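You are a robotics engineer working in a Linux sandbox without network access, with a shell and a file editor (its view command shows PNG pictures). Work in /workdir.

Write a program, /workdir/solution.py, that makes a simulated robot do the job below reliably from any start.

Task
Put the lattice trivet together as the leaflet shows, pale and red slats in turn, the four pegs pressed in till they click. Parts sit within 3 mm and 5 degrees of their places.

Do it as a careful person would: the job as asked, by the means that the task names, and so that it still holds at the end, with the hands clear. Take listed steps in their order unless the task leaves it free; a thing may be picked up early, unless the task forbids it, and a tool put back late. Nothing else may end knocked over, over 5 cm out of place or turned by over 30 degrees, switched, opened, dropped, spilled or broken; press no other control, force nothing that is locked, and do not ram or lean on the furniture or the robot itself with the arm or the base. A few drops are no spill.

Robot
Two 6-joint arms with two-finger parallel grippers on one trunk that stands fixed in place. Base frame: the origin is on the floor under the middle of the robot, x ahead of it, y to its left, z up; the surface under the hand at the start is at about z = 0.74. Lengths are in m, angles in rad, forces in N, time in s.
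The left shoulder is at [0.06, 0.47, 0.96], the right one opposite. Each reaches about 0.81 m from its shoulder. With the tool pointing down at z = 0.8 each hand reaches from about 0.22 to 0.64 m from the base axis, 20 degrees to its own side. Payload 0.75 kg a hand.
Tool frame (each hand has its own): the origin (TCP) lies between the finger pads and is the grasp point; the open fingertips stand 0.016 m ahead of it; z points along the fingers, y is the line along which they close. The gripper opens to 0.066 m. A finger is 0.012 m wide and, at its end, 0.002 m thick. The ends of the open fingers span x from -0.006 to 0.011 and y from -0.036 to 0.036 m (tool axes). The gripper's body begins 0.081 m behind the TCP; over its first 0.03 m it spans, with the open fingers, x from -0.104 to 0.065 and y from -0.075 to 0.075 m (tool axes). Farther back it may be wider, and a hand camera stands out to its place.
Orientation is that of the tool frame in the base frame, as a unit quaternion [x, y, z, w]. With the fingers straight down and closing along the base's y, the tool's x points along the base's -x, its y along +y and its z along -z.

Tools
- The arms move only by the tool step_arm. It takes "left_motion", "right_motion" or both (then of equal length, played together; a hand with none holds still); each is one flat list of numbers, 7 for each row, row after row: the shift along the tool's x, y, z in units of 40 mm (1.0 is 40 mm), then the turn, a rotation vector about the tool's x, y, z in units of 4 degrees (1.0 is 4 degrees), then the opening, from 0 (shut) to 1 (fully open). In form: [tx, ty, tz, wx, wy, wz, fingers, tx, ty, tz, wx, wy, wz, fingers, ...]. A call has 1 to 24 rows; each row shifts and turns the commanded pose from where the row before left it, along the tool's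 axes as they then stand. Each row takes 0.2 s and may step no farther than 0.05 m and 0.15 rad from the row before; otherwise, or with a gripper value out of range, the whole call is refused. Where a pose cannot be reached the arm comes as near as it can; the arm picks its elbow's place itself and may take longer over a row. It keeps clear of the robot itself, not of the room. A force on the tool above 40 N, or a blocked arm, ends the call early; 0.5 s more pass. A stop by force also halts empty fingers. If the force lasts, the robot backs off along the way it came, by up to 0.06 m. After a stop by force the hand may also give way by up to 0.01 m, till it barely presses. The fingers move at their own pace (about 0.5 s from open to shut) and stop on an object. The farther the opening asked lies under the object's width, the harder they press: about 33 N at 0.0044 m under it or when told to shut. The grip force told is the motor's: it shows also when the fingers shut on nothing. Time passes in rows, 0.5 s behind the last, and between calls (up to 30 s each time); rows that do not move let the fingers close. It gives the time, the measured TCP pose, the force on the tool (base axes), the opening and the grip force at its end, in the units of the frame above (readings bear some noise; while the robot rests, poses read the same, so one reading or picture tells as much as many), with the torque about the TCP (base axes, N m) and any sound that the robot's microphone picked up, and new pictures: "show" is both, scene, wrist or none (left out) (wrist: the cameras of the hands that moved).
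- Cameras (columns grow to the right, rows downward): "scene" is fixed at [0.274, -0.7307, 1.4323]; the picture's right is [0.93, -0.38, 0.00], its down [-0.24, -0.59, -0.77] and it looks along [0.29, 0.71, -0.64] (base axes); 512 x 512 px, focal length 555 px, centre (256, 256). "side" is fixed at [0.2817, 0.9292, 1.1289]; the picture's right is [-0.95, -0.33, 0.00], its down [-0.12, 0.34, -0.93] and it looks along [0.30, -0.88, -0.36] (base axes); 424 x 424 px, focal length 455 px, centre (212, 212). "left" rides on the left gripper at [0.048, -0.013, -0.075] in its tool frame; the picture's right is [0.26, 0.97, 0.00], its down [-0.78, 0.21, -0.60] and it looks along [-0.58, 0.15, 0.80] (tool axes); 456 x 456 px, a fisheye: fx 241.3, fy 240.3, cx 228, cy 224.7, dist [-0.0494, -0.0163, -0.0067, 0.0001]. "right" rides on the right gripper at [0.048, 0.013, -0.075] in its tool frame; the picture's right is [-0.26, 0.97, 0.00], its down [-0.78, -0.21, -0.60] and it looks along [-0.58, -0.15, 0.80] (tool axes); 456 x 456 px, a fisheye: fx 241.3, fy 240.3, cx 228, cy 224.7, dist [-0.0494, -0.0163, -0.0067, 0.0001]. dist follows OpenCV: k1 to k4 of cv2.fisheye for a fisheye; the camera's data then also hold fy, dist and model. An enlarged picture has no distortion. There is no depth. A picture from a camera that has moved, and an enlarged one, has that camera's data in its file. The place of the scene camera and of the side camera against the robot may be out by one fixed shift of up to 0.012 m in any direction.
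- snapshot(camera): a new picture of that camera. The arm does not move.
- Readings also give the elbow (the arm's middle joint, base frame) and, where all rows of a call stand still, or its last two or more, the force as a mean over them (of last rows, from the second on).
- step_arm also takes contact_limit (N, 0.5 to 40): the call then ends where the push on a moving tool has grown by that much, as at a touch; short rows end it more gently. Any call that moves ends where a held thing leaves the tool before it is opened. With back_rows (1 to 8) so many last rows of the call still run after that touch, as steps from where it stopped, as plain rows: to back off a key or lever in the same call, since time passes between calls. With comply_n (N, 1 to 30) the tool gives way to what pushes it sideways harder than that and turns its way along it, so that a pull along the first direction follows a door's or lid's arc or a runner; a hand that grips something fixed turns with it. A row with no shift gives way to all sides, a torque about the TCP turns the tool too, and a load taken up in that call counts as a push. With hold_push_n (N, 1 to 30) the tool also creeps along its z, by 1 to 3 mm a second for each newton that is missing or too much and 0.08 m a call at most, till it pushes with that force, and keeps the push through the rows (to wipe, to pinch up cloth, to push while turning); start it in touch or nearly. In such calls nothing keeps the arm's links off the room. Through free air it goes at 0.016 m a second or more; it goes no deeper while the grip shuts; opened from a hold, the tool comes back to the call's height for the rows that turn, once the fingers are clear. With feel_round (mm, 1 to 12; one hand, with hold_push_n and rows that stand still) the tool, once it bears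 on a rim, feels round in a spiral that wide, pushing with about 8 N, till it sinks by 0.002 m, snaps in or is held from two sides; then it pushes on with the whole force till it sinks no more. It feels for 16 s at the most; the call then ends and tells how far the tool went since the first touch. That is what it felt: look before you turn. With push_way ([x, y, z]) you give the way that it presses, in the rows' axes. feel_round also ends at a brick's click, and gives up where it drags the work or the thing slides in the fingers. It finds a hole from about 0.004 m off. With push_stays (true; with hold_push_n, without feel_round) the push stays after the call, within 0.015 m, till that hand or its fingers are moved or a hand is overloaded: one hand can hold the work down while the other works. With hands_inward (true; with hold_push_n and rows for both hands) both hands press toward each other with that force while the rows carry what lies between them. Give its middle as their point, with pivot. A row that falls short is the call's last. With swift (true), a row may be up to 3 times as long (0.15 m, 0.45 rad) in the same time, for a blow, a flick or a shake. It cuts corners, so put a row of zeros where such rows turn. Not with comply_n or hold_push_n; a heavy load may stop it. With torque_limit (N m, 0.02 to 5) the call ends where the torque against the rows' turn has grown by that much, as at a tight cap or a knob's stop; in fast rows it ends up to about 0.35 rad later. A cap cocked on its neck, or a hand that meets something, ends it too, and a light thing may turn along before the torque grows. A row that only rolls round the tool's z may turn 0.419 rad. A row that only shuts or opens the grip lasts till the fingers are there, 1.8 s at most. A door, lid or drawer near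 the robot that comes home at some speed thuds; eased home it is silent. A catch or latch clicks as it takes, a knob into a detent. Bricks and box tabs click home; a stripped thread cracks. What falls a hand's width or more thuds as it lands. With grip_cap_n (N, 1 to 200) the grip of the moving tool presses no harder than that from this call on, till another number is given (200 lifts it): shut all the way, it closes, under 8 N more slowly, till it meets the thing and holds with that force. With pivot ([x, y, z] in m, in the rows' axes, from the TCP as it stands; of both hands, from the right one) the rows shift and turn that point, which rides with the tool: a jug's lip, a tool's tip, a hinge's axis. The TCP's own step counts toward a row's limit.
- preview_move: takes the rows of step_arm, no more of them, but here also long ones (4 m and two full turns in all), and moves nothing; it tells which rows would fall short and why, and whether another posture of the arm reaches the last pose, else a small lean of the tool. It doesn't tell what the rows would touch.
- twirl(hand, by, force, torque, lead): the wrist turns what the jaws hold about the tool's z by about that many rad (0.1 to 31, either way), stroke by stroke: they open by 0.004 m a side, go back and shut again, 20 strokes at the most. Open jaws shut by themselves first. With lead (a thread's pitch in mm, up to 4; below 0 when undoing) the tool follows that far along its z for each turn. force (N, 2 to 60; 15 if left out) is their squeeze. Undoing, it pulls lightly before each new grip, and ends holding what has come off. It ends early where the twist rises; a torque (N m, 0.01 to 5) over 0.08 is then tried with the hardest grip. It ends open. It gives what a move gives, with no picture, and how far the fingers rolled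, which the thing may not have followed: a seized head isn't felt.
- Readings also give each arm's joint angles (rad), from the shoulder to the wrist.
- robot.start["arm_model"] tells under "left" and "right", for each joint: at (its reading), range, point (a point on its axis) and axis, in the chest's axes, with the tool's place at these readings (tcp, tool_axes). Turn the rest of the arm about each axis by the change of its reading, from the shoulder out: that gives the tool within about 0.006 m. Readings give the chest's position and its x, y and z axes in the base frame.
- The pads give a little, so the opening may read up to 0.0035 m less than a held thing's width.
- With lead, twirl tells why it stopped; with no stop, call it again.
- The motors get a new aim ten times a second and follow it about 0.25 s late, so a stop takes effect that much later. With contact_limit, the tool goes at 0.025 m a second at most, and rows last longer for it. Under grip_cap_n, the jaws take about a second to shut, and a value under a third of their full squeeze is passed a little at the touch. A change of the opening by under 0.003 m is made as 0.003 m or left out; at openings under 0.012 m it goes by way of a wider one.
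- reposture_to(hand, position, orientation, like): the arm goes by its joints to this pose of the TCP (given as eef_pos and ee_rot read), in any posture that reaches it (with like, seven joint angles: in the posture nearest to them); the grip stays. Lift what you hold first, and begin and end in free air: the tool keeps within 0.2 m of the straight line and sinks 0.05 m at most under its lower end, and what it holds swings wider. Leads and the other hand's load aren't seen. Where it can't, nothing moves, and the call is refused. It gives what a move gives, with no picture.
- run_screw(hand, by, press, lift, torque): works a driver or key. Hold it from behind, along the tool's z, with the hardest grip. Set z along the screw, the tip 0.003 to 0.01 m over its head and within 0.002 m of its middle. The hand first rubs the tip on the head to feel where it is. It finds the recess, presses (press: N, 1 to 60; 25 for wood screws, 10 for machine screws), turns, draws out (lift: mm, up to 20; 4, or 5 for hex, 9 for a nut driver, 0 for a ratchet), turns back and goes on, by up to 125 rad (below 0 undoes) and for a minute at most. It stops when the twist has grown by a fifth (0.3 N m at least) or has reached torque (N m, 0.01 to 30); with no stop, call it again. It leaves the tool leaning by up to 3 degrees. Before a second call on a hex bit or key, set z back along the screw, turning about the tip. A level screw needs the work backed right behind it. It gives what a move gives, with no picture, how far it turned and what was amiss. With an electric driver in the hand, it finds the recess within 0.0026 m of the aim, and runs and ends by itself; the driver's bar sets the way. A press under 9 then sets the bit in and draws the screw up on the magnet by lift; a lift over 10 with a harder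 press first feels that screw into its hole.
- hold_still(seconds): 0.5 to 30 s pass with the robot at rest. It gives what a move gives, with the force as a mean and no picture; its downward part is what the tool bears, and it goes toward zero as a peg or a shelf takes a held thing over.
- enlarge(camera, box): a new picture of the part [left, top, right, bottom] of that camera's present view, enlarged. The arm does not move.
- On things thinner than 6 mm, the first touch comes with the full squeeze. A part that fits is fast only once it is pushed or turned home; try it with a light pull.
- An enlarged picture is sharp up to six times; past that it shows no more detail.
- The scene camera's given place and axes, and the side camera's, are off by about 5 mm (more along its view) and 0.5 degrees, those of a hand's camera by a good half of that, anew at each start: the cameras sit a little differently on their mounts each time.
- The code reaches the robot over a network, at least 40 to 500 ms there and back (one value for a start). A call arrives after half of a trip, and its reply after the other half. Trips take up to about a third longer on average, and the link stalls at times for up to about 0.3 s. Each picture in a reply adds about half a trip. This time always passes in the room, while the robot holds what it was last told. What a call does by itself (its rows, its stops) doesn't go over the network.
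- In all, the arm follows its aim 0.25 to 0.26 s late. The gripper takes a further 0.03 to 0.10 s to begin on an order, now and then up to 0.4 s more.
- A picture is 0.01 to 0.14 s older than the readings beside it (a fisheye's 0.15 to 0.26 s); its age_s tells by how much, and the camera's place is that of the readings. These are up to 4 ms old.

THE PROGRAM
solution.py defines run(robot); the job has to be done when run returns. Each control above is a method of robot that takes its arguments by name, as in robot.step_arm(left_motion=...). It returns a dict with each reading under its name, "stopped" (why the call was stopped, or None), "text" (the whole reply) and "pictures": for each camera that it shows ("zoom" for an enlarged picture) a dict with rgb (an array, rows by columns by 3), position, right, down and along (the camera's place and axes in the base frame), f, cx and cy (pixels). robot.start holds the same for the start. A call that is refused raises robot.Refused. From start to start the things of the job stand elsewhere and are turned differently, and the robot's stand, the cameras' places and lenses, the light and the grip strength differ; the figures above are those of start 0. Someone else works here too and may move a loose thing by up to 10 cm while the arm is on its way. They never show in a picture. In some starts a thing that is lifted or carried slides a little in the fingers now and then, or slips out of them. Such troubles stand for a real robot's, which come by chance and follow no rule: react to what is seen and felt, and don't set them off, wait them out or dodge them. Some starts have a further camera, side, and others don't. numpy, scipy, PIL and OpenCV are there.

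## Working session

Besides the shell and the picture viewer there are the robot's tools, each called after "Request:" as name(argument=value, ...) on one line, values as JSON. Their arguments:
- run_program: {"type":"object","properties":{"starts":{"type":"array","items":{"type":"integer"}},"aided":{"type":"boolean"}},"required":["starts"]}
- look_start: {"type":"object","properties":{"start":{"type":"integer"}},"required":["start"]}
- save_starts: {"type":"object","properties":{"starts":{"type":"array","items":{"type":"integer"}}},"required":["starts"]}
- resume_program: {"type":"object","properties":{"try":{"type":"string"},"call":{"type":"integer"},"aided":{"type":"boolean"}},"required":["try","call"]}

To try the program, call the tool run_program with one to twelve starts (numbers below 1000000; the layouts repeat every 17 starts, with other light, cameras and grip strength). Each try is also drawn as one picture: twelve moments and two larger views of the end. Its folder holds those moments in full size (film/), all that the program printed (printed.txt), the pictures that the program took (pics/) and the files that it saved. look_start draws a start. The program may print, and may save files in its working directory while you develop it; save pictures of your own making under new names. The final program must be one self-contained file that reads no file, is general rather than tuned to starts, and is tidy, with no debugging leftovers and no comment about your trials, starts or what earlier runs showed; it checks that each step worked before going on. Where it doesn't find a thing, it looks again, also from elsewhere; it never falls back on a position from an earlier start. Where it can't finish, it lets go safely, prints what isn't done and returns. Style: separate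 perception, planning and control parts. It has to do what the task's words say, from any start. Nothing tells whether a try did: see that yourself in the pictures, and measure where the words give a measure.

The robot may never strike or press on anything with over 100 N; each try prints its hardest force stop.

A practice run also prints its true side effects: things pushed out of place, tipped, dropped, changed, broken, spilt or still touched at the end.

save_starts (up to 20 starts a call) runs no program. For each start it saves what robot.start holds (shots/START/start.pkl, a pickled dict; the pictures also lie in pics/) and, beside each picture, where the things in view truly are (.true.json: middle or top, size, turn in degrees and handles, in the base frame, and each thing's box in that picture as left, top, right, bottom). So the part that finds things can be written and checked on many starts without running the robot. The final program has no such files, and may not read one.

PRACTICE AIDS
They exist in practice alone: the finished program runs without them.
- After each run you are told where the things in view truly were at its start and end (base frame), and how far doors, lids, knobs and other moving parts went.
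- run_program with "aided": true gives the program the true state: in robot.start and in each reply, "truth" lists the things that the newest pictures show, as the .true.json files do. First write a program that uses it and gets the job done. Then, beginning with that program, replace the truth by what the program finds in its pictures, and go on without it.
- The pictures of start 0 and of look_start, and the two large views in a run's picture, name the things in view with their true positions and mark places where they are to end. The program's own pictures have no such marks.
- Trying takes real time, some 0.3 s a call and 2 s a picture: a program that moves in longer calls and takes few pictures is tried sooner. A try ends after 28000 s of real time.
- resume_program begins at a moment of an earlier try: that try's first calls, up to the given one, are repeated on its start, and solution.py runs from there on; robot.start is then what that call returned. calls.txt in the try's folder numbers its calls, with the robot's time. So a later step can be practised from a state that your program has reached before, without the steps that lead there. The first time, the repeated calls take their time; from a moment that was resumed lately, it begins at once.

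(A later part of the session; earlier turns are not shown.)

```bash
cd /workdir; grep -E '^#11(0[6-9]|1[0-9]|2[0-2]) ' runs/035_start12/notes.txt | cut -c1-200; grep reply runs/035_start12/notes.txt | grep -v -E 'times;|touch' | cut -c1-220; grep -h -i -E 'click|sound|thud' -r runs/0*/{texts,printed,notes}.txt | head
```

```text
#1106 [n293] frame 0.594 0.609 [-5.3 -3.8  1.9 -0.2  0.6 -0.4]
#1106  press left 0.427
#1109     reply ['stopped in row 8 (left hand): touch']
#1109  touch [ 0.9 -2.4 11.7] [-0.6  0.7  0.5]
#1110  push 6 [ 6.4 -1.3  3.9] [-0.2  1.8 10.8] [ 1.4 -1.5  9.4]
#1111  push 9 [ 6.4 -1.3  3.9] [-0.2  1.9 10.7] [ 3.  -3.6 13.9]
#1112  push 12 [ 2.4 -3.1 -0.1] [-0.1  1.4 10.8] [ 4.1 -3.1 15.1]
#1113  push 15 [ 0.5  0.9 -0.2] [ 0.3  0.9 10. ] [-0.5  2.8 15.5]
#1114  push 18 [ 4.5 -3.1 -0.4] [0.2 1.6 4.8] [ 3.9 -4.1 14.3]
#1115     reply ['heard: snap']
#1115  push 21 [ 0.7  1.1 -0.6] [0.5 1.2 2.9] [ 2.7 -0.9 18.9]
#1116  push 24 [-1.3  1.2 -0.6] [ 0.4 -0.2  2.3] [-1.2  2.8 21.8]
#1117  push 27 [-1.3  1.2 -0.6] [ 0.4 -0.5  2.2] [ 1.6 -1.8 25.5]
#1118  push 30 [-1.2  3.1 -0.6] [ 0.4 -0.6  2.2] [ 2.   1.8 28.5]
#1119  push 33 [-1.2  3.1 -0.6] [ 0.3 -0.5  2.2] [ 2.2 -1.2 31.9]
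#694     reply ['stopped in row 5 (left hand): the held thing left the tool; the commanded pose is now the measured one']
#712     reply ['stopped in row 7 (left hand): the held thing left the tool; the commanded pose is now the measured one']
#1115     reply ['heard: snap']
#1210     reply ['stopped in row 7 (left hand): the held thing left the tool; the commanded pose is now the measured one']
#1317     reply ['stops so far: 1, the hardest at 40 N', 'stopped in row 21 (left hand): the force on the tool passed its limit at 40 N (the readings are from after the stop); the commanded pose is now the measured one']
#1318     reply ['stops so far: 1, the hardest at 40 N']
#1319     reply ['stops so far: 1, the hardest at 40 N']
#1320     reply ['stops so far: 1, the hardest at 40 N']
#1322     reply ['stops so far: 1, the hardest at 40 N']
#1323     reply ['stops so far: 1, the hardest at 40 N']
#1324     reply ['stops so far: 1, the hardest at 40 N']
#1325     reply ['stops so far: 1, the hardest at 40 N']
#1326     reply ['stops so far: 1, the hardest at 40 N']
#1328     reply ['stops so far: 1, the hardest at 40 N']
#1329     reply ['stops so far: 1, the hardest at 40 N']
#1331     reply ['stops so far: 1, the hardest at 40 N']
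#1332     reply ['stops so far: 1, the hardest at 40 N']
#1333     reply ['stops so far: 1, the hardest at 40 N']
#1335     reply ['stops so far: 1, the hardest at 40 N']
#1336     reply ['stops so far: 1, the hardest at 40 N']
#1337     reply ['stops so far: 1, the hardest at 40 N']
#1338     reply ['stops so far: 1, the hardest at 40 N']
#1339     reply ['stops so far: 1, the hardest at 40 N']
#1342     reply ['stops so far: 1, the hardest at 40 N']
#1343     reply ['stops so far: 1, the hardest at 40 N']
#1346     reply ['stops so far: 1, the hardest at 40 N']
#1347     reply ['stops so far: 1, the hardest at 40 N']
#1348     reply ['stops so far: 1, the hardest at 40 N']
#1349     reply ['stops so far: 1, the hardest at 40 N']
#1351     reply ['stops so far: 1, the hardest at 40 N']
#1352     reply ['stops so far: 1, the hardest at 40 N']
#1353     reply ['stops so far: 1, the hardest at 40 N']
#1354     reply ['stops so far: 1, the hardest at 40 N']
#1356     reply ['stops so far: 1, the hardest at 40 N']
#1357     reply ['stops so far: 1, the hardest at 40 N']
#1358     reply ['stops so far: 1, the hardest at 40 N']
#1359     reply ['stops so far: 1, the hardest at 40 N']
#1360     reply ['stops so far: 1, the hardest at 40 N']
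#1362     reply ['stops so far: 1, the hardest at 40 N']
#1363     reply ['stops so far: 1, the hardest at 40 N']
#1365     reply ['stops so far: 1, the hardest at 40 N']
#1366     reply ['stops so far: 1, the hardest at 40 N']
#1368     reply ['stops so far: 1, the hardest at 40 N']
#1369     reply ['stops so far: 1, the hardest at 40 N']
#1370     reply ['stops so far: 1, the hardest at 40 N']
#1371     reply ['stops so far: 1, the hardest at 40 N']
#1372     reply ['stops so far: 1, the hardest at 40 N']
#1375     reply ['stops so far: 1, the hardest at 40 N']
#1376     reply ['stops so far: 1, the hardest at 40 N']
#1377     reply ['stops so far: 1, the hardest at 40 N']
#1380     reply ['stops so far: 1, the hardest at 40 N']
#1381     reply ['stops so far: 1, the hardest at 40 N']
#1382     reply ['stops so far: 1, the hardest at 40 N']
#1383     reply ['stops so far: 1, the hardest at 40 N']
#1385     reply ['stops so far: 1, the hardest at 40 N']
#1386     reply ['stops so far: 1, the hardest at 40 N']
#1388     reply ['stops so far: 1, the hardest at 40 N']
#1389     reply ['stops so far: 1, the hardest at 40 N']
#1391     reply ['stops so far: 1, the hardest at 40 N']
#1392     reply ['stops so far: 1, the hardest at 40 N']
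#1393     reply ['stops so far: 1, the hardest at 40 N']
#1394     reply ['stops so far: 1, the hardest at 40 N']
#1395     reply ['stops so far: 1, the hardest at 40 N']
#1396     reply ['stops so far: 1, the hardest at 40 N']
#1397     reply ['stops so far: 1, the hardest at 40 N']
#1398     reply ['stops so far: 1, the hardest at 40 N']
#1399     reply ['stops so far: 1, the hardest at 40 N']
#1400     reply ['stops so far: 1, the hardest at 40 N']
#1402     reply ['stops so far: 1, the hardest at 40 N']
#1403     reply ['stops so far: 1, the hardest at 40 N']
#1405     reply ['stops so far: 1, the hardest at 40 N']
#1406     reply ['stops so far: 1, the hardest at 40 N']
#1408     reply ['stops so far: 1, the hardest at 40 N']
#1409     reply ['stops so far: 1, the hardest at 40 N']
#1411     reply ['stops so far: 1, the hardest at 40 N']
#1412     reply ['stops so far: 1, the hardest at 40 N']
#1414     reply ['stops so far: 1, the hardest at 40 N']
#1415     reply ['stops so far: 1, the hardest at 40 N']
#1416     reply ['stops so far: 1, the hardest at 40 N']
#1417     reply ['stops so far: 1, the hardest at 40 N']
#1418     reply ['stops so far: 1, the hardest at 40 N']
#1421     reply ['stops so far: 1, the hardest at 40 N']
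#1422     reply ['stops so far: 1, the hardest at 40 N']
#1423     reply ['stops so far: 1, the hardest at 40 N']
#1427     reply ['stops so far: 1, the hardest at 40 N']
#1428     reply ['stops so far: 1, the hardest at 40 N']
#1429     reply ['stops so far: 1, the hardest at 40 N']
#1430     reply ['stops so far: 1, the hardest at 40 N']
#1431     reply ['stops so far: 1, the hardest at 40 N']
#1432     reply ['stops so far: 1, the hardest at 40 N']
#1433     reply ['stops so far: 1, the hardest at 40 N']
#1437     reply ['stops so far: 1, the hardest at 40 N']
#1438     reply ['stops so far: 1, the hardest at 40 N']
#1439     reply ['stops so far: 1, the hardest at 40 N']
#1440     reply ['stops so far: 1, the hardest at 40 N']
#1441     reply ['stops so far: 1, the hardest at 40 N']
#1442     reply ['stops so far: 1, the hardest at 40 N']
#1443     reply ['stops so far: 1, the hardest at 40 N']
#1447     reply ['stops so far: 1, the hardest at 40 N']
#1448     reply ['stops so far: 1, the hardest at 40 N']
#1449     reply ['stops so far: 1, the hardest at 40 N']
#1450     reply ['stops so far: 1, the hardest at 40 N']
#1451     reply ['stops so far: 1, the hardest at 40 N']
#1452     reply ['stops so far: 1, the hardest at 40 N']
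#1453     reply ['stops so far: 1, the hardest at 40 N']
#1457     reply ['stops so far: 1, the hardest at 40 N']
#1458     reply ['stops so far: 1, the hardest at 40 N']
#1459     reply ['stops so far: 1, the hardest at 40 N']
#1460     reply ['stops so far: 1, the hardest at 40 N']
#1461     reply ['stops so far: 1, the hardest at 40 N']
#1462     reply ['stops so far: 1, the hardest at 40 N']
#1463     reply ['stops so far: 1, the hardest at 40 N']
#1467     reply ['stops so far: 1, the hardest at 40 N']
#1468     reply ['stops so far: 1, the hardest at 40 N']
#1469     reply ['stops so far: 1, the hardest at 40 N']
#1470     reply ['stops so far: 1, the hardest at 40 N']
#1471     reply ['stops so far: 1, the hardest at 40 N']
#1472     reply ['stops so far: 1, the hardest at 40 N']
#1473     reply ['stops so far: 1, the hardest at 40 N']
#1474     reply ['stops so far: 1, the hardest at 40 N']
#1475     reply ['stops so far: 1, the hardest at 40 N']
#1476     reply ['stops so far: 1, the hardest at 40 N']
#1477     reply ['stops so far: 1, the hardest at 40 N']
#1478     reply ['stops so far: 1, the hardest at 40 N']
#1479     reply ['stops so far: 1, the hardest at 40 N']
#1480     reply ['stops so far: 1, the hardest at 40 N']
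#1481     reply ['stops so far: 1, the hardest at 40 N']
#1482     reply ['stops so far: 1, the hardest at 40 N']
#1484     reply ['stops so far: 1, the hardest at 40 N']
#1485     reply ['stops so far: 1, the hardest at 40 N']
#1487     reply ['stops so far: 1, the hardest at 40 N']
#1488     reply ['stops so far: 1, the hardest at 40 N']
#1490     reply ['stops so far: 1, the hardest at 40 N']
#1491     reply ['stops so far: 1, the hardest at 40 N']
#1492     reply ['stops so far: 1, the hardest at 40 N']
#1493     reply ['stops so far: 1, the hardest at 40 N']
#1494     reply ['stops so far: 1, the hardest at 40 N']
#1497     reply ['stops so far: 1, the hardest at 40 N']
#1498     reply ['stops so far: 1, the hardest at 40 N']
#1502     reply ['stops so far: 1, the hardest at 40 N']
#1503     reply ['stops so far: 1, the hardest at 40 N']
#1504     reply ['stops so far: 1, the hardest at 40 N']
#1505     reply ['stops so far: 1, the hardest at 40 N']
#1506     reply ['stops so far: 1, the hardest at 40 N']
#1507     reply ['stops so far: 1, the hardest at 40 N']
#1508     reply ['stops so far: 1, the hardest at 40 N']
#1509     reply ['stops so far: 1, the hardest at 40 N']
#1510     reply ['stops so far: 1, the hardest at 40 N']
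#1511     reply ['stops so far: 1, the hardest at 40 N']
#1512     reply ['stops so far: 1, the hardest at 40 N']
#1514     reply ['stops so far: 1, the hardest at 40 N']
#1515     reply ['stops so far: 1, the hardest at 40 N']
#1517     reply ['stops so far: 1, the hardest at 40 N']
#1518     reply ['stops so far: 1, the hardest at 40 N']
#1519     reply ['stops so far: 1, the hardest at 40 N']
#1520     reply ['stops so far: 1, the hardest at 40 N']
#1521     reply ['stops so far: 1, the hardest at 40 N']
#1522     reply ['stops so far: 1, the hardest at 40 N']
#1523     reply ['stops so far: 1, the hardest at 40 N']
#1524     reply ['stops so far: 1, the hardest at 40 N']
#1525     reply ['stops so far: 1, the hardest at 40 N']
#1526     reply ['stops so far: 1, the hardest at 40 N']
#1527     reply ['stops so far: 1, the hardest at 40 N']
#1529     reply ['stops so far: 1, the hardest at 40 N']
#1530     reply ['stops so far: 1, the hardest at 40 N']
#1532     reply ['stops so far: 1, the hardest at 40 N']
#1533     reply ['stops so far: 1, the hardest at 40 N']
#1534     reply ['stops so far: 1, the hardest at 40 N']
#1535     reply ['stops so far: 1, the hardest at 40 N']
#1536     reply ['stops so far: 1, the hardest at 40 N']
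#1537     reply ['stops so far: 1, the hardest at 40 N']
#1538     reply ['stops so far: 1, the hardest at 40 N']
#1539     reply ['stops so far: 1, the hardest at 40 N']
#1540     reply ['stops so far: 1, the hardest at 40 N']
#1541     reply ['stops so far: 1, the hardest at 40 N']
#1542     reply ['stops so far: 1, the hardest at 40 N']
#1543     reply ['stops so far: 1, the hardest at 40 N']
#1544     reply ['stops so far: 1, the hardest at 40 N']
#1546     reply ['stops so far: 1, the hardest at 40 N']
#1547     reply ['stops so far: 1, the hardest at 40 N']
#1548     reply ['stops so far: 1, the hardest at 40 N']
#1549     reply ['stops so far: 1, the hardest at 40 N']
#1550     reply ['stops so far: 1, the hardest at 40 N']
#1551     reply ['stops so far: 1, the hardest at 40 N']
#1552     reply ['stops so far: 1, the hardest at 40 N']
#1553     reply ['stops so far: 1, the hardest at 40 N']
#1554     reply ['stops so far: 1, the hardest at 40 N']
#1555     reply ['stops so far: 1, the hardest at 40 N']
#1556     reply ['stops so far: 1, the hardest at 40 N']
#1557     reply ['stops so far: 1, the hardest at 40 N']
#1558     reply ['stops so far: 1, the hardest at 40 N']
#1559     reply ['stops so far: 1, the hardest at 40 N']
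#1560     reply ['stops so far: 1, the hardest at 40 N']
#1561     reply ['stops so far: 1, the hardest at 40 N']
#1562     reply ['stops so far: 1, the hardest at 40 N']
#1564     reply ['stops so far: 1, the hardest at 40 N']
#1565     reply ['stops so far: 1, the hardest at 40 N']
#1567     reply ['stops so far: 1, the hardest at 40 N']
#1568     reply ['stops so far: 1, the hardest at 40 N']
#1570     reply ['stops so far: 1, the hardest at 40 N']
#1571     reply ['stops so far: 1, the hardest at 40 N']
#1572     reply ['stops so far: 1, the hardest at 40 N']
#1573     reply ['stops so far: 1, the hardest at 40 N']
#1574     reply ['stops so far: 1, the hardest at 40 N']
#1577     reply ['stops so far: 1, the hardest at 40 N']
#1578     reply ['stops so far: 1, the hardest at 40 N']
#1582     reply ['stops so far: 1, the hardest at 40 N']
#1583     reply ['stops so far: 1, the hardest at 40 N']
#1584     reply ['stops so far: 1, the hardest at 40 N']
#1585     reply ['stops so far: 1, the hardest at 40 N']
#1586     reply ['stops so far: 1, the hardest at 40 N']
#1587     reply ['stops so far: 1, the hardest at 40 N']
#1588     reply ['stops so far: 1, the hardest at 40 N']
#1589     reply ['stops so far: 1, the hardest at 40 N']
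#1593     reply ['stops so far: 1, the hardest at 40 N']
#1594     reply ['stops so far: 1, the hardest at 40 N']
#1595     reply ['stops so far: 1, the hardest at 40 N']
#1596     reply ['stops so far: 1, the hardest at 40 N']
#1597     reply ['stops so far: 1, the hardest at 40 N']
#1598     reply ['stops so far: 1, the hardest at 40 N']
#1599     reply ['stops so far: 1, the hardest at 40 N']
#1603     reply ['stops so far: 1, the hardest at 40 N']
#1604     reply ['stops so far: 1, the hardest at 40 N']
#1605     reply ['stops so far: 1, the hardest at 40 N']
#1606     reply ['stops so far: 1, the hardest at 40 N']
#1607     reply ['stops so far: 1, the hardest at 40 N']
#1608     reply ['stops so far: 1, the hardest at 40 N']
#1609     reply ['stops so far: 1, the hardest at 40 N']
#1610     reply ['stops so far: 1, the hardest at 40 N']
#1611     reply ['stops so far: 1, the hardest at 40 N']
#1615     reply ['stops so far: 1, the hardest at 40 N']
#1616     reply ['stops so far: 1, the hardest at 40 N']
#1617     reply ['stops so far: 1, the hardest at 40 N']
#1618     reply ['stops so far: 1, the hardest at 40 N']
#1619     reply ['stops so far: 1, the hardest at 40 N']
#1620     reply ['stops so far: 1, the hardest at 40 N']
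#1621     reply ['stops so far: 1, the hardest at 40 N']
#1622     reply ['stops so far: 1, the hardest at 40 N']
#1623     reply ['stops so far: 1, the hardest at 40 N']
#1624     reply ['stops so far: 1, the hardest at 40 N']
#1628     reply ['stops so far: 1, the hardest at 40 N']
#1629     reply ['stops so far: 1, the hardest at 40 N']
#1630     reply ['stops so far: 1, the hardest at 40 N']
#1631     reply ['stops so far: 1, the hardest at 40 N']
#1632     reply ['stops so far: 1, the hardest at 40 N']
#1633     reply ['stops so far: 1, the hardest at 40 N']
#1634     reply ['stops so far: 1, the hardest at 40 N']
#1635     reply ['stops so far: 1, the hardest at 40 N']
#1636     reply ['stops so far: 1, the hardest at 40 N']
#1637     reply ['stops so far: 1, the hardest at 40 N']
#1638     reply ['stops so far: 1, the hardest at 40 N']
#1639     reply ['stops so far: 1, the hardest at 40 N']
#1640     reply ['stops so far: 1, the hardest at 40 N']
#1641     reply ['stops so far: 1, the hardest at 40 N']
#1642     reply ['stops so far: 1, the hardest at 40 N']
#1643     reply ['stops so far: 1, the hardest at 40 N']
#1644     reply ['stops so far: 1, the hardest at 40 N']
#1646     reply ['stops so far: 1, the hardest at 40 N']
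#1647     reply ['stops so far: 1, the hardest at 40 N']
#1649     reply ['stops so far: 1, the hardest at 40 N']
#1650     reply ['stops so far: 1, the hardest at 40 N']
#1652     reply ['stops so far: 1, the hardest at 40 N']
#1653     reply ['stops so far: 1, the hardest at 40 N']
#1654     reply ['stops so far: 1, the hardest at 40 N']
#1655     reply ['stops so far: 1, the hardest at 40 N']
#1656     reply ['stops so far: 1, the hardest at 40 N']
#1659     reply ['stops so far: 1, the hardest at 40 N']
#1660     reply ['stops so far: 1, the hardest at 40 N']
#1663     reply ['stops so far: 1, the hardest at 40 N']
#1664     reply ['stops so far: 1, the hardest at 40 N']
#1666     reply ['stops so far: 1, the hardest at 40 N']
#1667     reply ['stops so far: 1, the hardest at 40 N']
#1668     reply ['stops so far: 1, the hardest at 40 N']
#1669     reply ['stops so far: 1, the hardest at 40 N']
#1670     reply ['stops so far: 1, the hardest at 40 N']
#1671     reply ['stops so far: 1, the hardest at 40 N']
#1672     reply ['stops so far: 1, the hardest at 40 N']
#1673     reply ['stops so far: 1, the hardest at 40 N']
#1676     reply ['stops so far: 1, the hardest at 40 N']
#1677     reply ['stops so far: 1, the hardest at 40 N']
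#1680     reply ['stops so far: 1, the hardest at 40 N']
#1681     reply ['stops so far: 1, the hardest at 40 N']
#1683     reply ['stops so far: 1, the hardest at 40 N']
#1684     reply ['stops so far: 1, the hardest at 40 N']
#1685     reply ['stops so far: 1, the hardest at 40 N']
#1686     reply ['stops so far: 1, the hardest at 40 N']
#1687     reply ['stops so far: 1, the hardest at 40 N']
#1688     reply ['stops so far: 1, the hardest at 40 N']
#1689     reply ['stops so far: 1, the hardest at 40 N']
#1690     reply ['stops so far: 1, the hardest at 40 N']
#1693     reply ['stops so far: 1, the hardest at 40 N']
#1694     reply ['stops so far: 1, the hardest at 40 N']
#1695     reply ['stops so far: 1, the hardest at 40 N']
#1699     reply ['stops so far: 1, the hardest at 40 N']
#1700     reply ['stops so far: 1, the hardest at 40 N']
#1701     reply ['stops so far: 1, the hardest at 40 N']
#1702     reply ['stops so far: 1, the hardest at 40 N']
#1703     reply ['stops so far: 1, the hardest at 40 N']
#1704     reply ['stops so far: 1, the hardest at 40 N']
#1705     reply ['stops so far: 1, the hardest at 40 N']
#1709     reply ['stops so far: 1, the hardest at 40 N']
#1710     reply ['stops so far: 1, the hardest at 40 N']
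#1711     reply ['stops so far: 1, the hardest at 40 N']
#1712     reply ['stops so far: 1, the hardest at 40 N']
#1713     reply ['stops so far: 1, the hardest at 40 N']
#1714     reply ['stops so far: 1, the hardest at 40 N']
#1715     reply ['stops so far: 1, the hardest at 40 N']
#1716     reply ['stops so far: 1, the hardest at 40 N']
#1720     reply ['stops so far: 1, the hardest at 40 N']
#1721     reply ['stops so far: 1, the hardest at 40 N']
#1722     reply ['stops so far: 1, the hardest at 40 N']
#1723     reply ['stops so far: 1, the hardest at 40 N']
#1724     reply ['stops so far: 1, the hardest at 40 N']
#1725     reply ['stops so far: 1, the hardest at 40 N']
#1726     reply ['stops so far: 1, the hardest at 40 N']
#1730     reply ['stops so far: 1, the hardest at 40 N']
#1731     reply ['stops so far: 1, the hardest at 40 N']
#1732     reply ['stops so far: 1, the hardest at 40 N']
#1733     reply ['stops so far: 1, the hardest at 40 N']
#1734     reply ['stops so far: 1, the hardest at 40 N']
#1735     reply ['stops so far: 1, the hardest at 40 N']
#1736     reply ['stops so far: 1, the hardest at 40 N']
#1737     reply ['stops so far: 1, the hardest at 40 N']
#1738     reply ['stops so far: 1, the hardest at 40 N']
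#1742     reply ['stops so far: 1, the hardest at 40 N']
#1743     reply ['stops so far: 1, the hardest at 40 N']
#1744     reply ['stops so far: 1, the hardest at 40 N']
#1745     reply ['stops so far: 1, the hardest at 40 N']
#1746     reply ['stops so far: 1, the hardest at 40 N']
#1747     reply ['stops so far: 1, the hardest at 40 N']
#1748     reply ['stops so far: 1, the hardest at 40 N']
#1749     reply ['stops so far: 1, the hardest at 40 N']
#1750     reply ['stops so far: 1, the hardest at 40 N']
#1751     reply ['stops so far: 1, the hardest at 40 N']
#1752     reply ['stops so far: 1, the hardest at 40 N']
#1753     reply ['stops so far: 1, the hardest at 40 N']
#1754     reply ['stops so far: 1, the hardest at 40 N']
#1755     reply ['stops so far: 1, the hardest at 40 N']
#1756     reply ['stops so far: 1, the hardest at 40 N']
#1757     reply ['stops so far: 1, the hardest at 40 N']
```

```bash
cd /workdir; ls; wc -l src/*.py; ls dev; ls runs | tail -20; cat build.py
```

```text
__pycache__
build.py
dev
lay.py
pics
runs
shots
solution.py
src
start0
   127 src/p0_head.py
   370 src/p1_model.py
   387 src/p2_picture.py
   220 src/p2x_find.py
    83 src/p3_calib.py
   472 src/p4_plan.py
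   169 src/p5_arm.py
   370 src/p6_skills.py
   138 src/p7_job.py
  2336 total
a1.py
a10.py
a2.py
a3.py
a4.py
a5.py
a6.py
a7.py
a8.py
a9.py
b1.py
b2.py
b3.py
b4.py
b5.py
c1.py
c2.py
c3.py
c4.py
c5.py
c6.py
c7.py
c8.py
c9.py
cal10.pkl
cam0.py
d1.py
d10.py
d2.py
d3.py
d4.py
d5.py
d6.py
d7.py
d8.py
d9.py
e1.py
e2.py
e3.py
e4.py
e5.py
e6.py
ed.py
f1.py
fit0.py
fix10.pkl
frames10.pkl
h1.py
h2.py
h3.py
harness.py
kin.py
kin0.py
lay2.py
lib.py
m1.py
m10.py
m2.py
m3.py
m4.py
m5.py
m6.py
m7.py
m8.py
m9.py
mont.py
nn.py
p1.py
parts10.pkl
poses4.pkl
r1.py
r2.py
r3.py
r4.py
r5.py
r6.py
r7.py
res.py
res4.pkl
setup.py
t1.py
t2.py
t3.py
t4.py
t5.py
t6.py
truth.py
v1.py
x.py
x0.py
x1.py
x2.py
021_start1
022_start1
023_start1
023_start4
023_start9
024_start4
024_start9
025_start1
026_start9
027_start1
028_start1
029_start1
030_start1
031_start1
032_start1
033_start1
034_start12
035_start12
036_start12
037_start12
import sys,glob
parts=sorted(glob.glob('/workdir/src/p*.py'))
def source(): return ''.join(open(f).read() for f in parts)
if __name__=='__main__':
    s=source()
    for f in sys.argv[1:]: s+='\n\n'+open(f).read()
    open('/workdir/solution.py','w').write(s.rstrip('\n')+'\n')
```

```bash
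cd /workdir; cat src/p0_head.py src/p1_model.py
```

```text
"""Puts the lattice trivet together with two arms and their hand cameras.

The file has five parts: models (geometry, shapes, kinematics), perception,
planning, control, and the job that ties them together.
"""
import functools
import itertools

import cv2
import numpy as np
from scipy.optimize import least_squares
from scipy.spatial.transform import Rotation

MM = 0.001
DEG = np.pi / 180
X, Y, Z = np.eye(3)


class Trouble(Exception):
    """A step did not work out."""


# =============================================================================
# Models: geometry
# =============================================================================

def turn(vector):
    """Rotation matrices of rotation vectors."""
    vector = np.array(vector, float)
    return Rotation.from_rotvec(vector.reshape(-1, 3)).as_matrix().reshape(vector.shape + (3,))


def rotvec(rotation):
    """Rotation vectors of rotation matrices or poses."""
    matrix = np.array(rotation[..., :3, :3])
    return Rotation.from_matrix(matrix.reshape(-1, 3, 3)).as_rotvec().reshape(matrix.shape[:-1])


def pose(rotation=np.eye(3), position=(0, 0, 0)):
    """Homogeneous matrices from rotations and positions."""
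    rotation, position = np.asarray(rotation), np.asarray(position)
    out = np.zeros(np.broadcast_shapes(rotation.shape[:-2], position.shape[:-1]) + (4, 4))
    out[..., :3, :3], out[..., :3, 3], out[..., 3, 3] = rotation, position, 1
    return out


def shift(vector):
    return pose(position=vector)


def spin(axis, angle):
    return pose(turn(np.multiply.outer(angle, axis)))


def nudge(twist):
    """The pose of a six-vector: a rotation vector, then a shift."""
    return pose(turn(twist[..., :3]), twist[..., 3:])


def twist_of(step):
    return np.concatenate([rotvec(step), step[..., :3, 3]], -1)


def flat_pose(x, y, z, yaw):
    return pose(turn(np.multiply.outer(yaw, Z)), np.stack(np.broadcast_arrays(x, y, z), -1))


def yaw_of(where):
    return np.arctan2(where[..., 1, 0], where[..., 0, 0])


def inverse(where):
    back = np.swapaxes(where[..., :3, :3], -1, -2)
    return pose(back, -(back @ where[..., :3, 3:])[..., 0])


def apply(where, points):
    return points @ np.swapaxes(where[..., :3, :3], -1, -2) + where[..., None, :3, 3]


def between(start, end, share):
    """Poses on the straight way from one pose to another."""
    share = np.asarray(share)[..., None]
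    rotation = start[:3, :3] @ turn(share * rotvec(inverse(start) @ end))
    return pose(rotation, start[:3, 3] + share * (end[:3, 3] - start[:3, 3]))


def norm(vectors):
    return np.linalg.norm(vectors, axis=-1)


def unit(vectors):
    return vectors / np.maximum(norm(vectors), 1e-12)[..., None]


def wrap(angle, period=2 * np.pi):
    return (angle + period / 2) % period - period / 2


def combinations(*values):
    """Every combination of the given values, as one array for each of them."""
    return [grid.ravel() for grid in np.meshgrid(*values, indexing="ij")]


def box_points(box, spacing):
    """Points spread over the faces of a box, given by two opposite corners."""
    low, high = np.asarray(box, float)
    axes = [np.linspace(a, b, int(np.ceil((b - a) / spacing)) + 1) for a, b in zip(low, high)]
    points = np.stack(combinations(*axes), 1)
    return points[((points == low) | (points == high)).any(1)]


def box_distance(points, box):
    """Distance of points from a box, negative inside."""
    excess = np.maximum(box[0] - points, points - box[1])
    return norm(np.maximum(excess, 0)) + np.minimum(excess.max(-1), 0)


def first_hit(eye, points, boxes):
    """Where the rays from eye through points first meet boxes; 1 is at the point."""
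    ray = points - eye
    ray = np.where(np.abs(ray) < 1e-9, 1e-9, ray)[:, None]
    a, b = (boxes[:, 0] - eye) / ray, (boxes[:, 1] - eye) / ray
    near, far = np.minimum(a, b).max(-1), np.maximum(a, b).min(-1)
    return np.where((near < far) & (far > 0), near, np.inf).min(1)


# =============================================================================
# Models: the parts of the trivet
# =============================================================================

TABLE = 0.74
BOARD_THICKNESS = 0.010
FRAME_HEIGHT = 0.025
POCKET_DEPTH = 0.020
RUNNER_ROWS = np.array([-45, 0, 45]) * MM
SLAT_ROWS = np.array([-86, -43, 0, 43, 86]) * MM
HOLE_X, HOLE_Y = 0.130, 0.068
NOTCH_WIDTH = 0.013
CHAMFER = 0.0015


def line_edge(start, end, face, other_face, convex=True):
    """Samples of an edge: point, tangent, its faces' normals, convexity, length."""
    start, end = np.asarray(start, float), np.asarray(end, float)
    length = norm(end - start)
    count = max(3, int(length / 0.005))
    points = start + np.outer((np.arange(count) + 0.8) / (count + 0.6), end - start)
    rest = np.r_[unit(end - start), face, other_face, convex, length / count]
    return np.c_[points, np.tile(rest, (count, 1))]


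def round_edge(centre, radius, face, outward=1, count=16):
    """Samples of a cylinder's rim, or with outward 0 of a hole's."""
    spokes = turn(np.outer(np.arange(count) * 2 * np.pi / count, Z)) @ X
    return np.c_[centre + radius * spokes, np.cross(Z, spokes), np.tile(face, (count, 1)),
                 outward * spokes, np.ones(count), np.full(count, radius * 2 * np.pi / count)]


def prism_edges(outline, axis, depth, pocket=False):
    """Edges of a prism that reaches from its anticlockwise outline against axis."""
    ahead = np.roll(outline, -1, 0)
    normals = unit(np.cross(ahead - outline, axis)) * (-1 if pocket else 1)
    drop, edges = -depth * axis, []
    for i, (a, b) in enumerate(zip(outline, ahead)):
        if norm(b - a) > 2 * CHAMFER:
            edges.append(line_edge(a, b, axis, normals[i]))
            edges.append(line_edge(a + drop, b + drop, axis if pocket else -axis, normals[i], not pocket))
        edges.append(line_edge(a, a + drop, normals[i - 1], normals[i], normals[i - 1] @ (b - a) < 0))
    return edges


def rectangle(half_x, half_y, z):
    return np.array([[-half_x, -half_y, z], [half_x, -half_y, z], [half_x, half_y, z], [-half_x, half_y, z]])


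class Shape:
    """A part's solid as boxes and its edges as samples, z up as in the finished trivet."""

    def __init__(self, name, material, boxes, edges=(np.zeros((0, 14)),)):
        self.name, self.material = name, material
        self.boxes = np.sort(np.array(boxes, float), axis=1)
        self.bounds = np.array([self.boxes[:, 0].min(0), self.boxes[:, 1].max(0)])
        self.size = self.bounds[1] - self.bounds[0]
        self.edges = np.vstack(edges)
        self.symmetries = spin(Z, np.array([0, np.pi]))

    def points(self):
        return np.vstack([box_points(box, 0.013) for box in self.boxes])

    def edges_from(self, eye):
        """The edge samples for an eye at this place in the shape's frame."""
        return self.edges

    def covers(self, eye, points):
        """Whether the rays from eye through points meet the shape's material."""
        return np.isfinite(first_hit(eye, points, self.boxes))


class NotchedBar(Shape):
    """A runner (notches up, way 1) or a slat (notches down, way -1)."""

    def __init__(self, name, material, length, height, rows, depth, way):
        half, top, side, c = length / 2, height / 2, 0.006, CHAMFER
        ends = np.r_[half, np.add.outer(rows[::-1], [NOTCH_WIDTH / 2, -NOTCH_WIDTH / 2]).ravel(), -half]
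        profile = [(-half, -top), (half, -top)]
        boxes = [[[-half, -side, -top * way], [half, side, (top - depth) * way]]]
        for a, b in ends.reshape(-1, 2):
            profile += [(a, top - depth)] * bool(a < half)
            profile += [(a, top - c), (a - c, top), (b + c, top), (b, top - c)]
            profile += [(b, top - depth)] * bool(b > -half)
            boxes.append([[a, -side, -top * way], [b, side, top * way]])
        outline = np.array([(x, -side * way, z * way) for x, z in profile])
        super().__init__(name, material, boxes, prism_edges(outline, -Y * way, 2 * side))
        self.teeth = ends.reshape(-1, 2).mean(1)


class EndBar(Shape):
    def __init__(self):
        edges = prism_edges(rectangle(0.085, 0.014, 0.006), Z, 0.012)
        for x, way in itertools.product((-HOLE_Y, HOLE_Y), (-1, 1)):
            edges.append(round_edge([x, 0, 0.006 * way], 0.0047, Z * way, 0))
        super().__init__("end bar", "dark", [[[-0.085, -0.014, -0.006], [0.085, 0.014, 0.006]]], edges)
        self.symmetries = np.vstack([self.symmetries, self.symmetries @ spin(X, np.pi)])
        self.teeth = np.linspace(-0.072, 0.072, 7)


class Peg(Shape):
    """A peg with its origin in the middle of its head and its shaft along -z; both ends are rounded."""

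    HEAD, SHAFT, ROUNDING = 0.011, 0.026, 0.002

    def __init__(self):
        self.cylinders = [(0.009, -self.HEAD / 2, self.HEAD / 2), (0.004, -self.HEAD / 2 - self.SHAFT, -self.HEAD / 2)]
        boxes = [[[-r, -r, low], [r, r, high]] for r, low, high in self.cylinders]
        super().__init__("peg", "brass", boxes, [round_edge(-self.HEAD / 2 * Z, 0.009, -Z, count=32)])
        self.boxes = self.boxes * [0.7, 0.7, 1]
        self.tip = self.bounds[0, 2] * Z
        self.points = np.vstack([round_edge(z * Z, r, Z)[:, :3] for r, low, high in self.cylinders for z in (low, high)])
        self.symmetries = spin(Z, np.arange(24) * 15 * DEG)

    def edges_from(self, eye):
        edges, towards = [self.edges], unit(eye * [1, 1, 0])
        for (radius, low, high), end in zip(self.cylinders, (1, -1)):
            for side in np.outer((-radius, radius), np.cross(Z, towards)):
                ends = side + np.outer(np.linspace(low + 1.2 * MM, high - 1.2 * MM, 3 - end), Z)
                edges += [line_edge(a, b, towards, -towards) for a, b in zip(ends, ends[1:])]
            rim = round_edge(((high if end > 0 else low) - end * self.ROUNDING) * Z, radius - self.ROUNDING, Z,
                             count=24 + 8 * end)
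            sights = unit(eye - rim[:, :3])
            normals = unit(np.cross(rim[:, 3:6], sights))
            normals *= np.sign(normals @ (end * Z) + (normals * rim[:, 9:12]).sum(1))[:, None]
            outline = (normals @ (end * Z) > -0.1) & ((normals * rim[:, 9:12]).sum(1) > -0.1)
            edges.append(np.c_[rim[:, :3] + self.ROUNDING * normals, rim[:, 3:6], sights, -sights, rim[:, 12:]][outline])
        return np.vstack(edges)

    def covers(self, eye, points):
        ray, hit = points - eye, np.zeros(len(points), bool)
        nearest = -(ray[:, :2] @ eye[:2]) / np.maximum((ray[:, :2] ** 2).sum(1), 1e-12)
        for radius, low, high in self.cylinders:
            ends = (np.array([[low], [high]]) - eye[2]) / np.where(ray[:, 2] == 0, 1e-9, ray[:, 2])
            share = np.clip(nearest, ends.min(0), ends.max(0))
            hit |= norm(eye[:2] + share[:, None] * ray[:, :2]) < radius
        return hit


class Frame(Shape):
    """The frame with its origin in the middle of its top; its material is the grey floor."""

    OUTER, INNER, SLOT_END, SLOT_HALF = (0.145, 0.085), (0.115, 0.075), 0.1367, 0.0066

    def __init__(self):
        (ox, oy), (ix, iy), end, low = self.OUTER, self.INNER, self.SLOT_END, -FRAME_HEIGHT
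        steps = np.r_[-iy, np.add.outer(RUNNER_ROWS, [-self.SLOT_HALF, self.SLOT_HALF]).ravel(), iy]
        side = [(end if i % 2 else ix, y, 0) for i in range(7) for y in steps[i:i + 2]]
        pocket = np.vstack([side, np.multiply(side, [-1, -1, 0])])
        edges = prism_edges(rectangle(ox, oy, 0), Z, FRAME_HEIGHT) + prism_edges(pocket, Z, POCKET_DEPTH, True)
        edges = [edge[edge[:, 2] > low + MM] for edge in edges]
        boxes = [[[-ox, -oy, low], [ox, oy, -POCKET_DEPTH]]]
        for way in (-1, 1):
            boxes += [[[-ox, way * iy, low], [ox, way * oy, 0]], [[way * end, -oy, low], [way * ox, oy, 0]]]
            boxes += [[[way * ix, a, low], [way * ox, b, 0]] for a, b in steps.reshape(-1, 2)]
            edges += [round_edge([way * HOLE_X, y, 0], 0.0044, Z, 0) for y in (-HOLE_Y, HOLE_Y)]
        super().__init__("frame", "grey", boxes, edges)

    def covers(self, eye, points):
        floor = first_hit(eye, points, self.boxes[:1])
        return floor < first_hit(eye, points, self.boxes[1:] + np.array([[-1e-5], [1e-5]]))


FRAME = Frame()
RUNNER = NotchedBar("runner", "dark", 0.272, 0.020, SLAT_ROWS, 0.010, 1)
PALE_SLAT = NotchedBar("pale slat", "pale", 0.146, 0.026, RUNNER_ROWS, 0.007, -1)
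RED_SLAT = NotchedBar("red slat", "red", 0.146, 0.026, RUNNER_ROWS, 0.007, -1)
END_BAR = EndBar()
PEG = Peg()

# The leaflet's steps in order: a shape and its place in the frame's frame.
STEPS = (
    [(RUNNER, flat_pose(0, y, -0.010, 0)) for y in RUNNER_ROWS]
    + [(PALE_SLAT, flat_pose(x, 0, -0.004, np.pi / 2)) for x in SLAT_ROWS[::2]]
    + [(RED_SLAT, flat_pose(x, 0, -0.004, np.pi / 2)) for x in SLAT_ROWS[1::2]]
    + [(END_BAR, flat_pose(x, 0, 0.006, np.pi / 2)) for x in (-HOLE_X, HOLE_X)]
    + [(PEG, flat_pose(x, y, 0.0175, 0)) for x in (-HOLE_X, HOLE_X) for y in (-HOLE_Y, HOLE_Y)]
)
GROUPS = [[0, 1, 2], [3, 4, 5], [6, 7], [8, 9], [10, 11, 12, 13]]
KINDS = (RUNNER, RED_SLAT, END_BAR, PALE_SLAT, PEG)


@functools.lru_cache(None)
def assembly(steps):
    """The frame with the parts of these steps in their places, as one shape."""
    members = [(FRAME, pose())] + [STEPS[step] for step in steps]
    edges = [np.c_[apply(place, shape.edges[:, :3]),
                   (shape.edges[:, 3:12].reshape(-1, 3) @ place[:3, :3].T).reshape(-1, 9), shape.edges[:, 12:]]
             for shape, place in members]
    return Shape("trivet", "grey", np.vstack([apply(place, shape.boxes) for shape, place in members]), edges)


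class Thing:
    """A shape at a pose, and how well the pictures bear that out."""

    evidence = match = seen = 0.0
    inspected = False

    def __init__(self, shape, where, score=1.0):
        self.shape, self.pose, self.score = shape, where, score

    @property
    def position(self):
        return self.pose[:3, 3]

    @property
    def points(self):
        return apply(self.pose, self.shape.points)

    @property
    def extent(self):
        """Opposite corners of the level box around it."""
        corners = apply(self.pose, np.stack(combinations(*self.shape.bounds.T), 1))
        return np.array([corners.min(0), corners.max(0)])


def block(name, x, y, z, holes=()):
    """A plain box with its origin in the middle of its foot, and holes along its top."""
    edges = prism_edges(rectangle(x / 2, y / 2, z), Z, z) + [round_edge([at, 0, z], 0.0046, Z, 0) for at in holes]
    return Shape(name, "wood", [[[-x / 2, -y / 2, 0], [x / 2, y / 2, z]]], edges)


def ground(points, things):
    """The height of what lies under points: the table, or one of these level things."""
    heights = np.full(points.shape[:-1], TABLE)
    for thing in things:
        near = ((points[..., :2] > thing.extent[0, :2]) & (points[..., :2] < thing.extent[1, :2])).all(-1)
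        local = apply(inverse(thing.pose), points[near])[:, None, :2]
        low, high = np.moveaxis(thing.shape.boxes, 1, 0)
        over = ((local > low[:, :2]) & (local < high[:, :2])).all(-1)
        heights[near] = np.maximum(heights[near], (over * (thing.position[2] + high[:, 2])).max(1))
    return heights


class Scene:
    """What is known of the table; the fitted parts are kept by step, in the frame's frame."""

    def __init__(self):
        self.table = self.frame = None
        self.loose, self.fitted = [], {}
        self.fixtures = [Thing(block("unexplored", 0.3, 0.7, 0.28), shift([0.84, 0, TABLE]))]

    def parts(self):
        return self.loose + [Thing(part.shape, self.frame.pose @ part.pose) for part in self.fitted.values()]

    def missing(self, shape):
        """How many parts of a shape are neither fitted nor known to lie somewhere."""
        return sum(wanted is shape for wanted, _ in STEPS) - sum(part.shape is shape for part in self.parts())

    def things(self, without=None, fitted=True):
        things = self.fixtures + [self.frame] * bool(self.frame) + (self.parts() if fitted else self.loose)
        return [thing for thing in things if thing is not without]


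# =============================================================================
# Models: the arms
# =============================================================================

UPPER_ARM = np.array([0.05955, 0, 0.3])
FOREARM = 0.3
HAND = 0.1997
JOINT_LOW = np.array([-1.6, -1.6, 0.15, -2.2, 0.12, -2.85])
JOINT_HIGH = np.array([1.6, 1.18, 2.9, 2.2, 2.1, 2.85])
FULL_OPENING = 0.066
FINGERTIP = np.array([0.0025, 0, 0.016])
FINGERTIP_HALF_WIDTH = 0.005

# Cross sections of a finger: z, least and greatest x, inner and outer y from its pad.
FINGER = np.array([[16, -2.4, 7.4, 0, 2.6], [-20, -16, 14, 3, 18.5], [-32, -22, 16, 4.5, 22],
                   [-40, -26, 25, 5, 24], [-48, -28, 27, 5.5, 25], [-75, -21, 20, 6.5, 25]]) * MM


def finger_corners(gap, heights):
    """Corners of both fingers' cross sections, by finger, height and corner."""
    z, low, high, inner, outer = [np.interp(-heights, -FINGER[:, 0], column) for column in FINGER.T]
    corners = np.array([[x, gap / 2 + y, z] for x in (low, high) for y in (inner, outer)]).transpose(2, 0, 1)
    return np.array([corners, corners * [1, -1, 1]])


class Hand(Shape):
    """The gripper at a gap, in the tool frame, with the room that its points should keep."""

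    BODY = np.array([[[-22, -75, -100], [22, 75, -70]], [[-35, -30, -200], [35, 30, -90]],
                     [[38, -24, -86], [61, 24, -66]], [[-108, -23, -136], [-66, 23, -95]]]) * MM

    def __init__(self, gap):
        corners = finger_corners(gap, np.array([16, 12, 8, 3, -3, -11, -20, -32, -42, -55, -70]) * MM)
        slices = np.concatenate([corners[:, :-1], corners[:, 1:]], 2).reshape(-1, 8, 3)
        super().__init__("hand", "dark", np.vstack([np.stack([slices.min(1), slices.max(1)], 1), self.BODY]))
        middles = (corners[:, :, :2] + corners[:, :, 2:]) / 2
        self.points = np.vstack([corners.reshape(-1, 3), middles.reshape(-1, 3)]
                                + [box_points(box, 0.03) for box in self.BODY])
        self.margins = 0.04 * norm(self.points * [1, 0.5, 1] - FINGERTIP)


FOREARM_BULK = Shape("forearm", "dark", [[[-0.035, -0.035, -0.03], [0.035, 0.035, FOREARM + 0.03]]])


class Fingertips(Shape):
    """The outlines of both fingertips at a gap, about the place of the camera that sees them."""

    RIDGES = np.array([[[7.4, 2.6, 16], [12.4, 14.1, -10]], [[7.4, -0.3, 16], [-2.3, -0.3, 16]],
                       [[-2.3, -0.3, 16], [-11.5, 2.1, -10]]]) * MM

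    def __init__(self, gap, camera):
        ridges = [(ridge + Y * gap / 2) * [1, way, 1] - camera for way in (1, -1) for ridge in self.RIDGES]
        edges = [line_edge(*np.linspace(a, b, 3)[i:i + 2], X, -X) for a, b in ridges for i in (0, 1)]
        super().__init__("fingertips", "dark", [[[0, 0, -1], [MM, MM, -0.9]]], edges)
        self.corners = [np.vstack(ridges[:3]), np.vstack(ridges[3:])]

    def covers(self, eye, points):
        def flat(places):
            return np.float32((places - eye)[:, :2] / (places - eye)[:, 2:])
        hulls = [cv2.convexHull(flat(corners)) for corners in self.corners]
        return np.array([any(cv2.pointPolygonTest(hull, spot.tolist(), False) > 0 for hull in hulls)
                         for spot in flat(points)])


class Kinematics:
    """Joint readings and tool poses of one arm, with corrections of its joints, base and hand."""

    def __init__(self, side, corrections=np.zeros(18)):
        self.sign = -1 if side == "left" else 1
        self.shoulder = np.array([0.06, -0.47 * self.sign, 0.96])
        self.offsets = corrections[:6]
        self.base = shift(self.shoulder) @ nudge(corrections[6:12])
        self.hand = shift(HAND * Z) @ nudge(corrections[12:])

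    def links(self, joints):
        """Poses of the elbow, the wrist and the tool."""
        q = np.moveaxis(joints + self.offsets, -1, 0)
        elbow = self.base @ spin(Z, self.sign * q[0]) @ spin(Y, q[1]) @ shift(UPPER_ARM)
        wrist = elbow @ spin(Y, q[2]) @ shift(FOREARM * Z)
        return elbow, wrist, wrist @ spin(Z, self.sign * q[3]) @ spin(Y, q[4]) @ spin(Z, self.sign * q[5]) @ self.hand

    def tool(self, joints):
        return self.links(joints)[2]

    def joints(self, tool):
        wrist = inverse(self.base) @ tool @ inverse(self.hand)
        x, y, z = np.moveaxis(wrist[..., :3, 3], -1, 0)
        upper, skew = norm(UPPER_ARM), np.arctan2(UPPER_ARM[0], UPPER_ARM[2])
        bend = np.arccos(np.clip((x * x + y * y + z * z - upper ** 2 - FOREARM ** 2) / (2 * upper * FOREARM), -1, 1))
        waist = np.arctan2(y, x)
        shoulder = (np.arctan2(np.hypot(x, y), z) - skew
                    - np.arctan2(FOREARM * np.sin(bend), upper + FOREARM * np.cos(bend)))
        rest = inverse(spin(Z, waist) @ spin(Y, shoulder + bend + skew)) @ wrist
        return np.stack([self.sign * waist, shoulder, bend + skew,
                         self.sign * np.arctan2(rest[..., 1, 2], rest[..., 0, 2]),
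                         np.arccos(np.clip(rest[..., 2, 2], -1, 1)),
                         self.sign * np.arctan2(rest[..., 2, 1], -rest[..., 2, 0])], -1) - self.offsets

    def stretch(self, tool):
        """Distance from the shoulder to the wrist."""
        return norm((tool @ inverse(self.hand))[..., :3, 3] - self.base[:3, 3])

    def reaches(self, tool, limit):
        """Whether tool poses lie within this stretch and the joints' ranges."""
        near = self.stretch(tool) < limit
        joints = self.joints(tool[near])
        near[near] = ((joints > JOINT_LOW) & (joints < JOINT_HIGH)).all(-1)
        return near

    def shoulder_load(self, joints):
        """Torque of the arm's weight at the shoulder."""
        elbow, wrist, tool = [norm(link[..., :2, 3] - self.shoulder[:2]) for link in self.links(joints)]
        return 8.8 * elbow + 7.0 * wrist + 3.8 * tool
```

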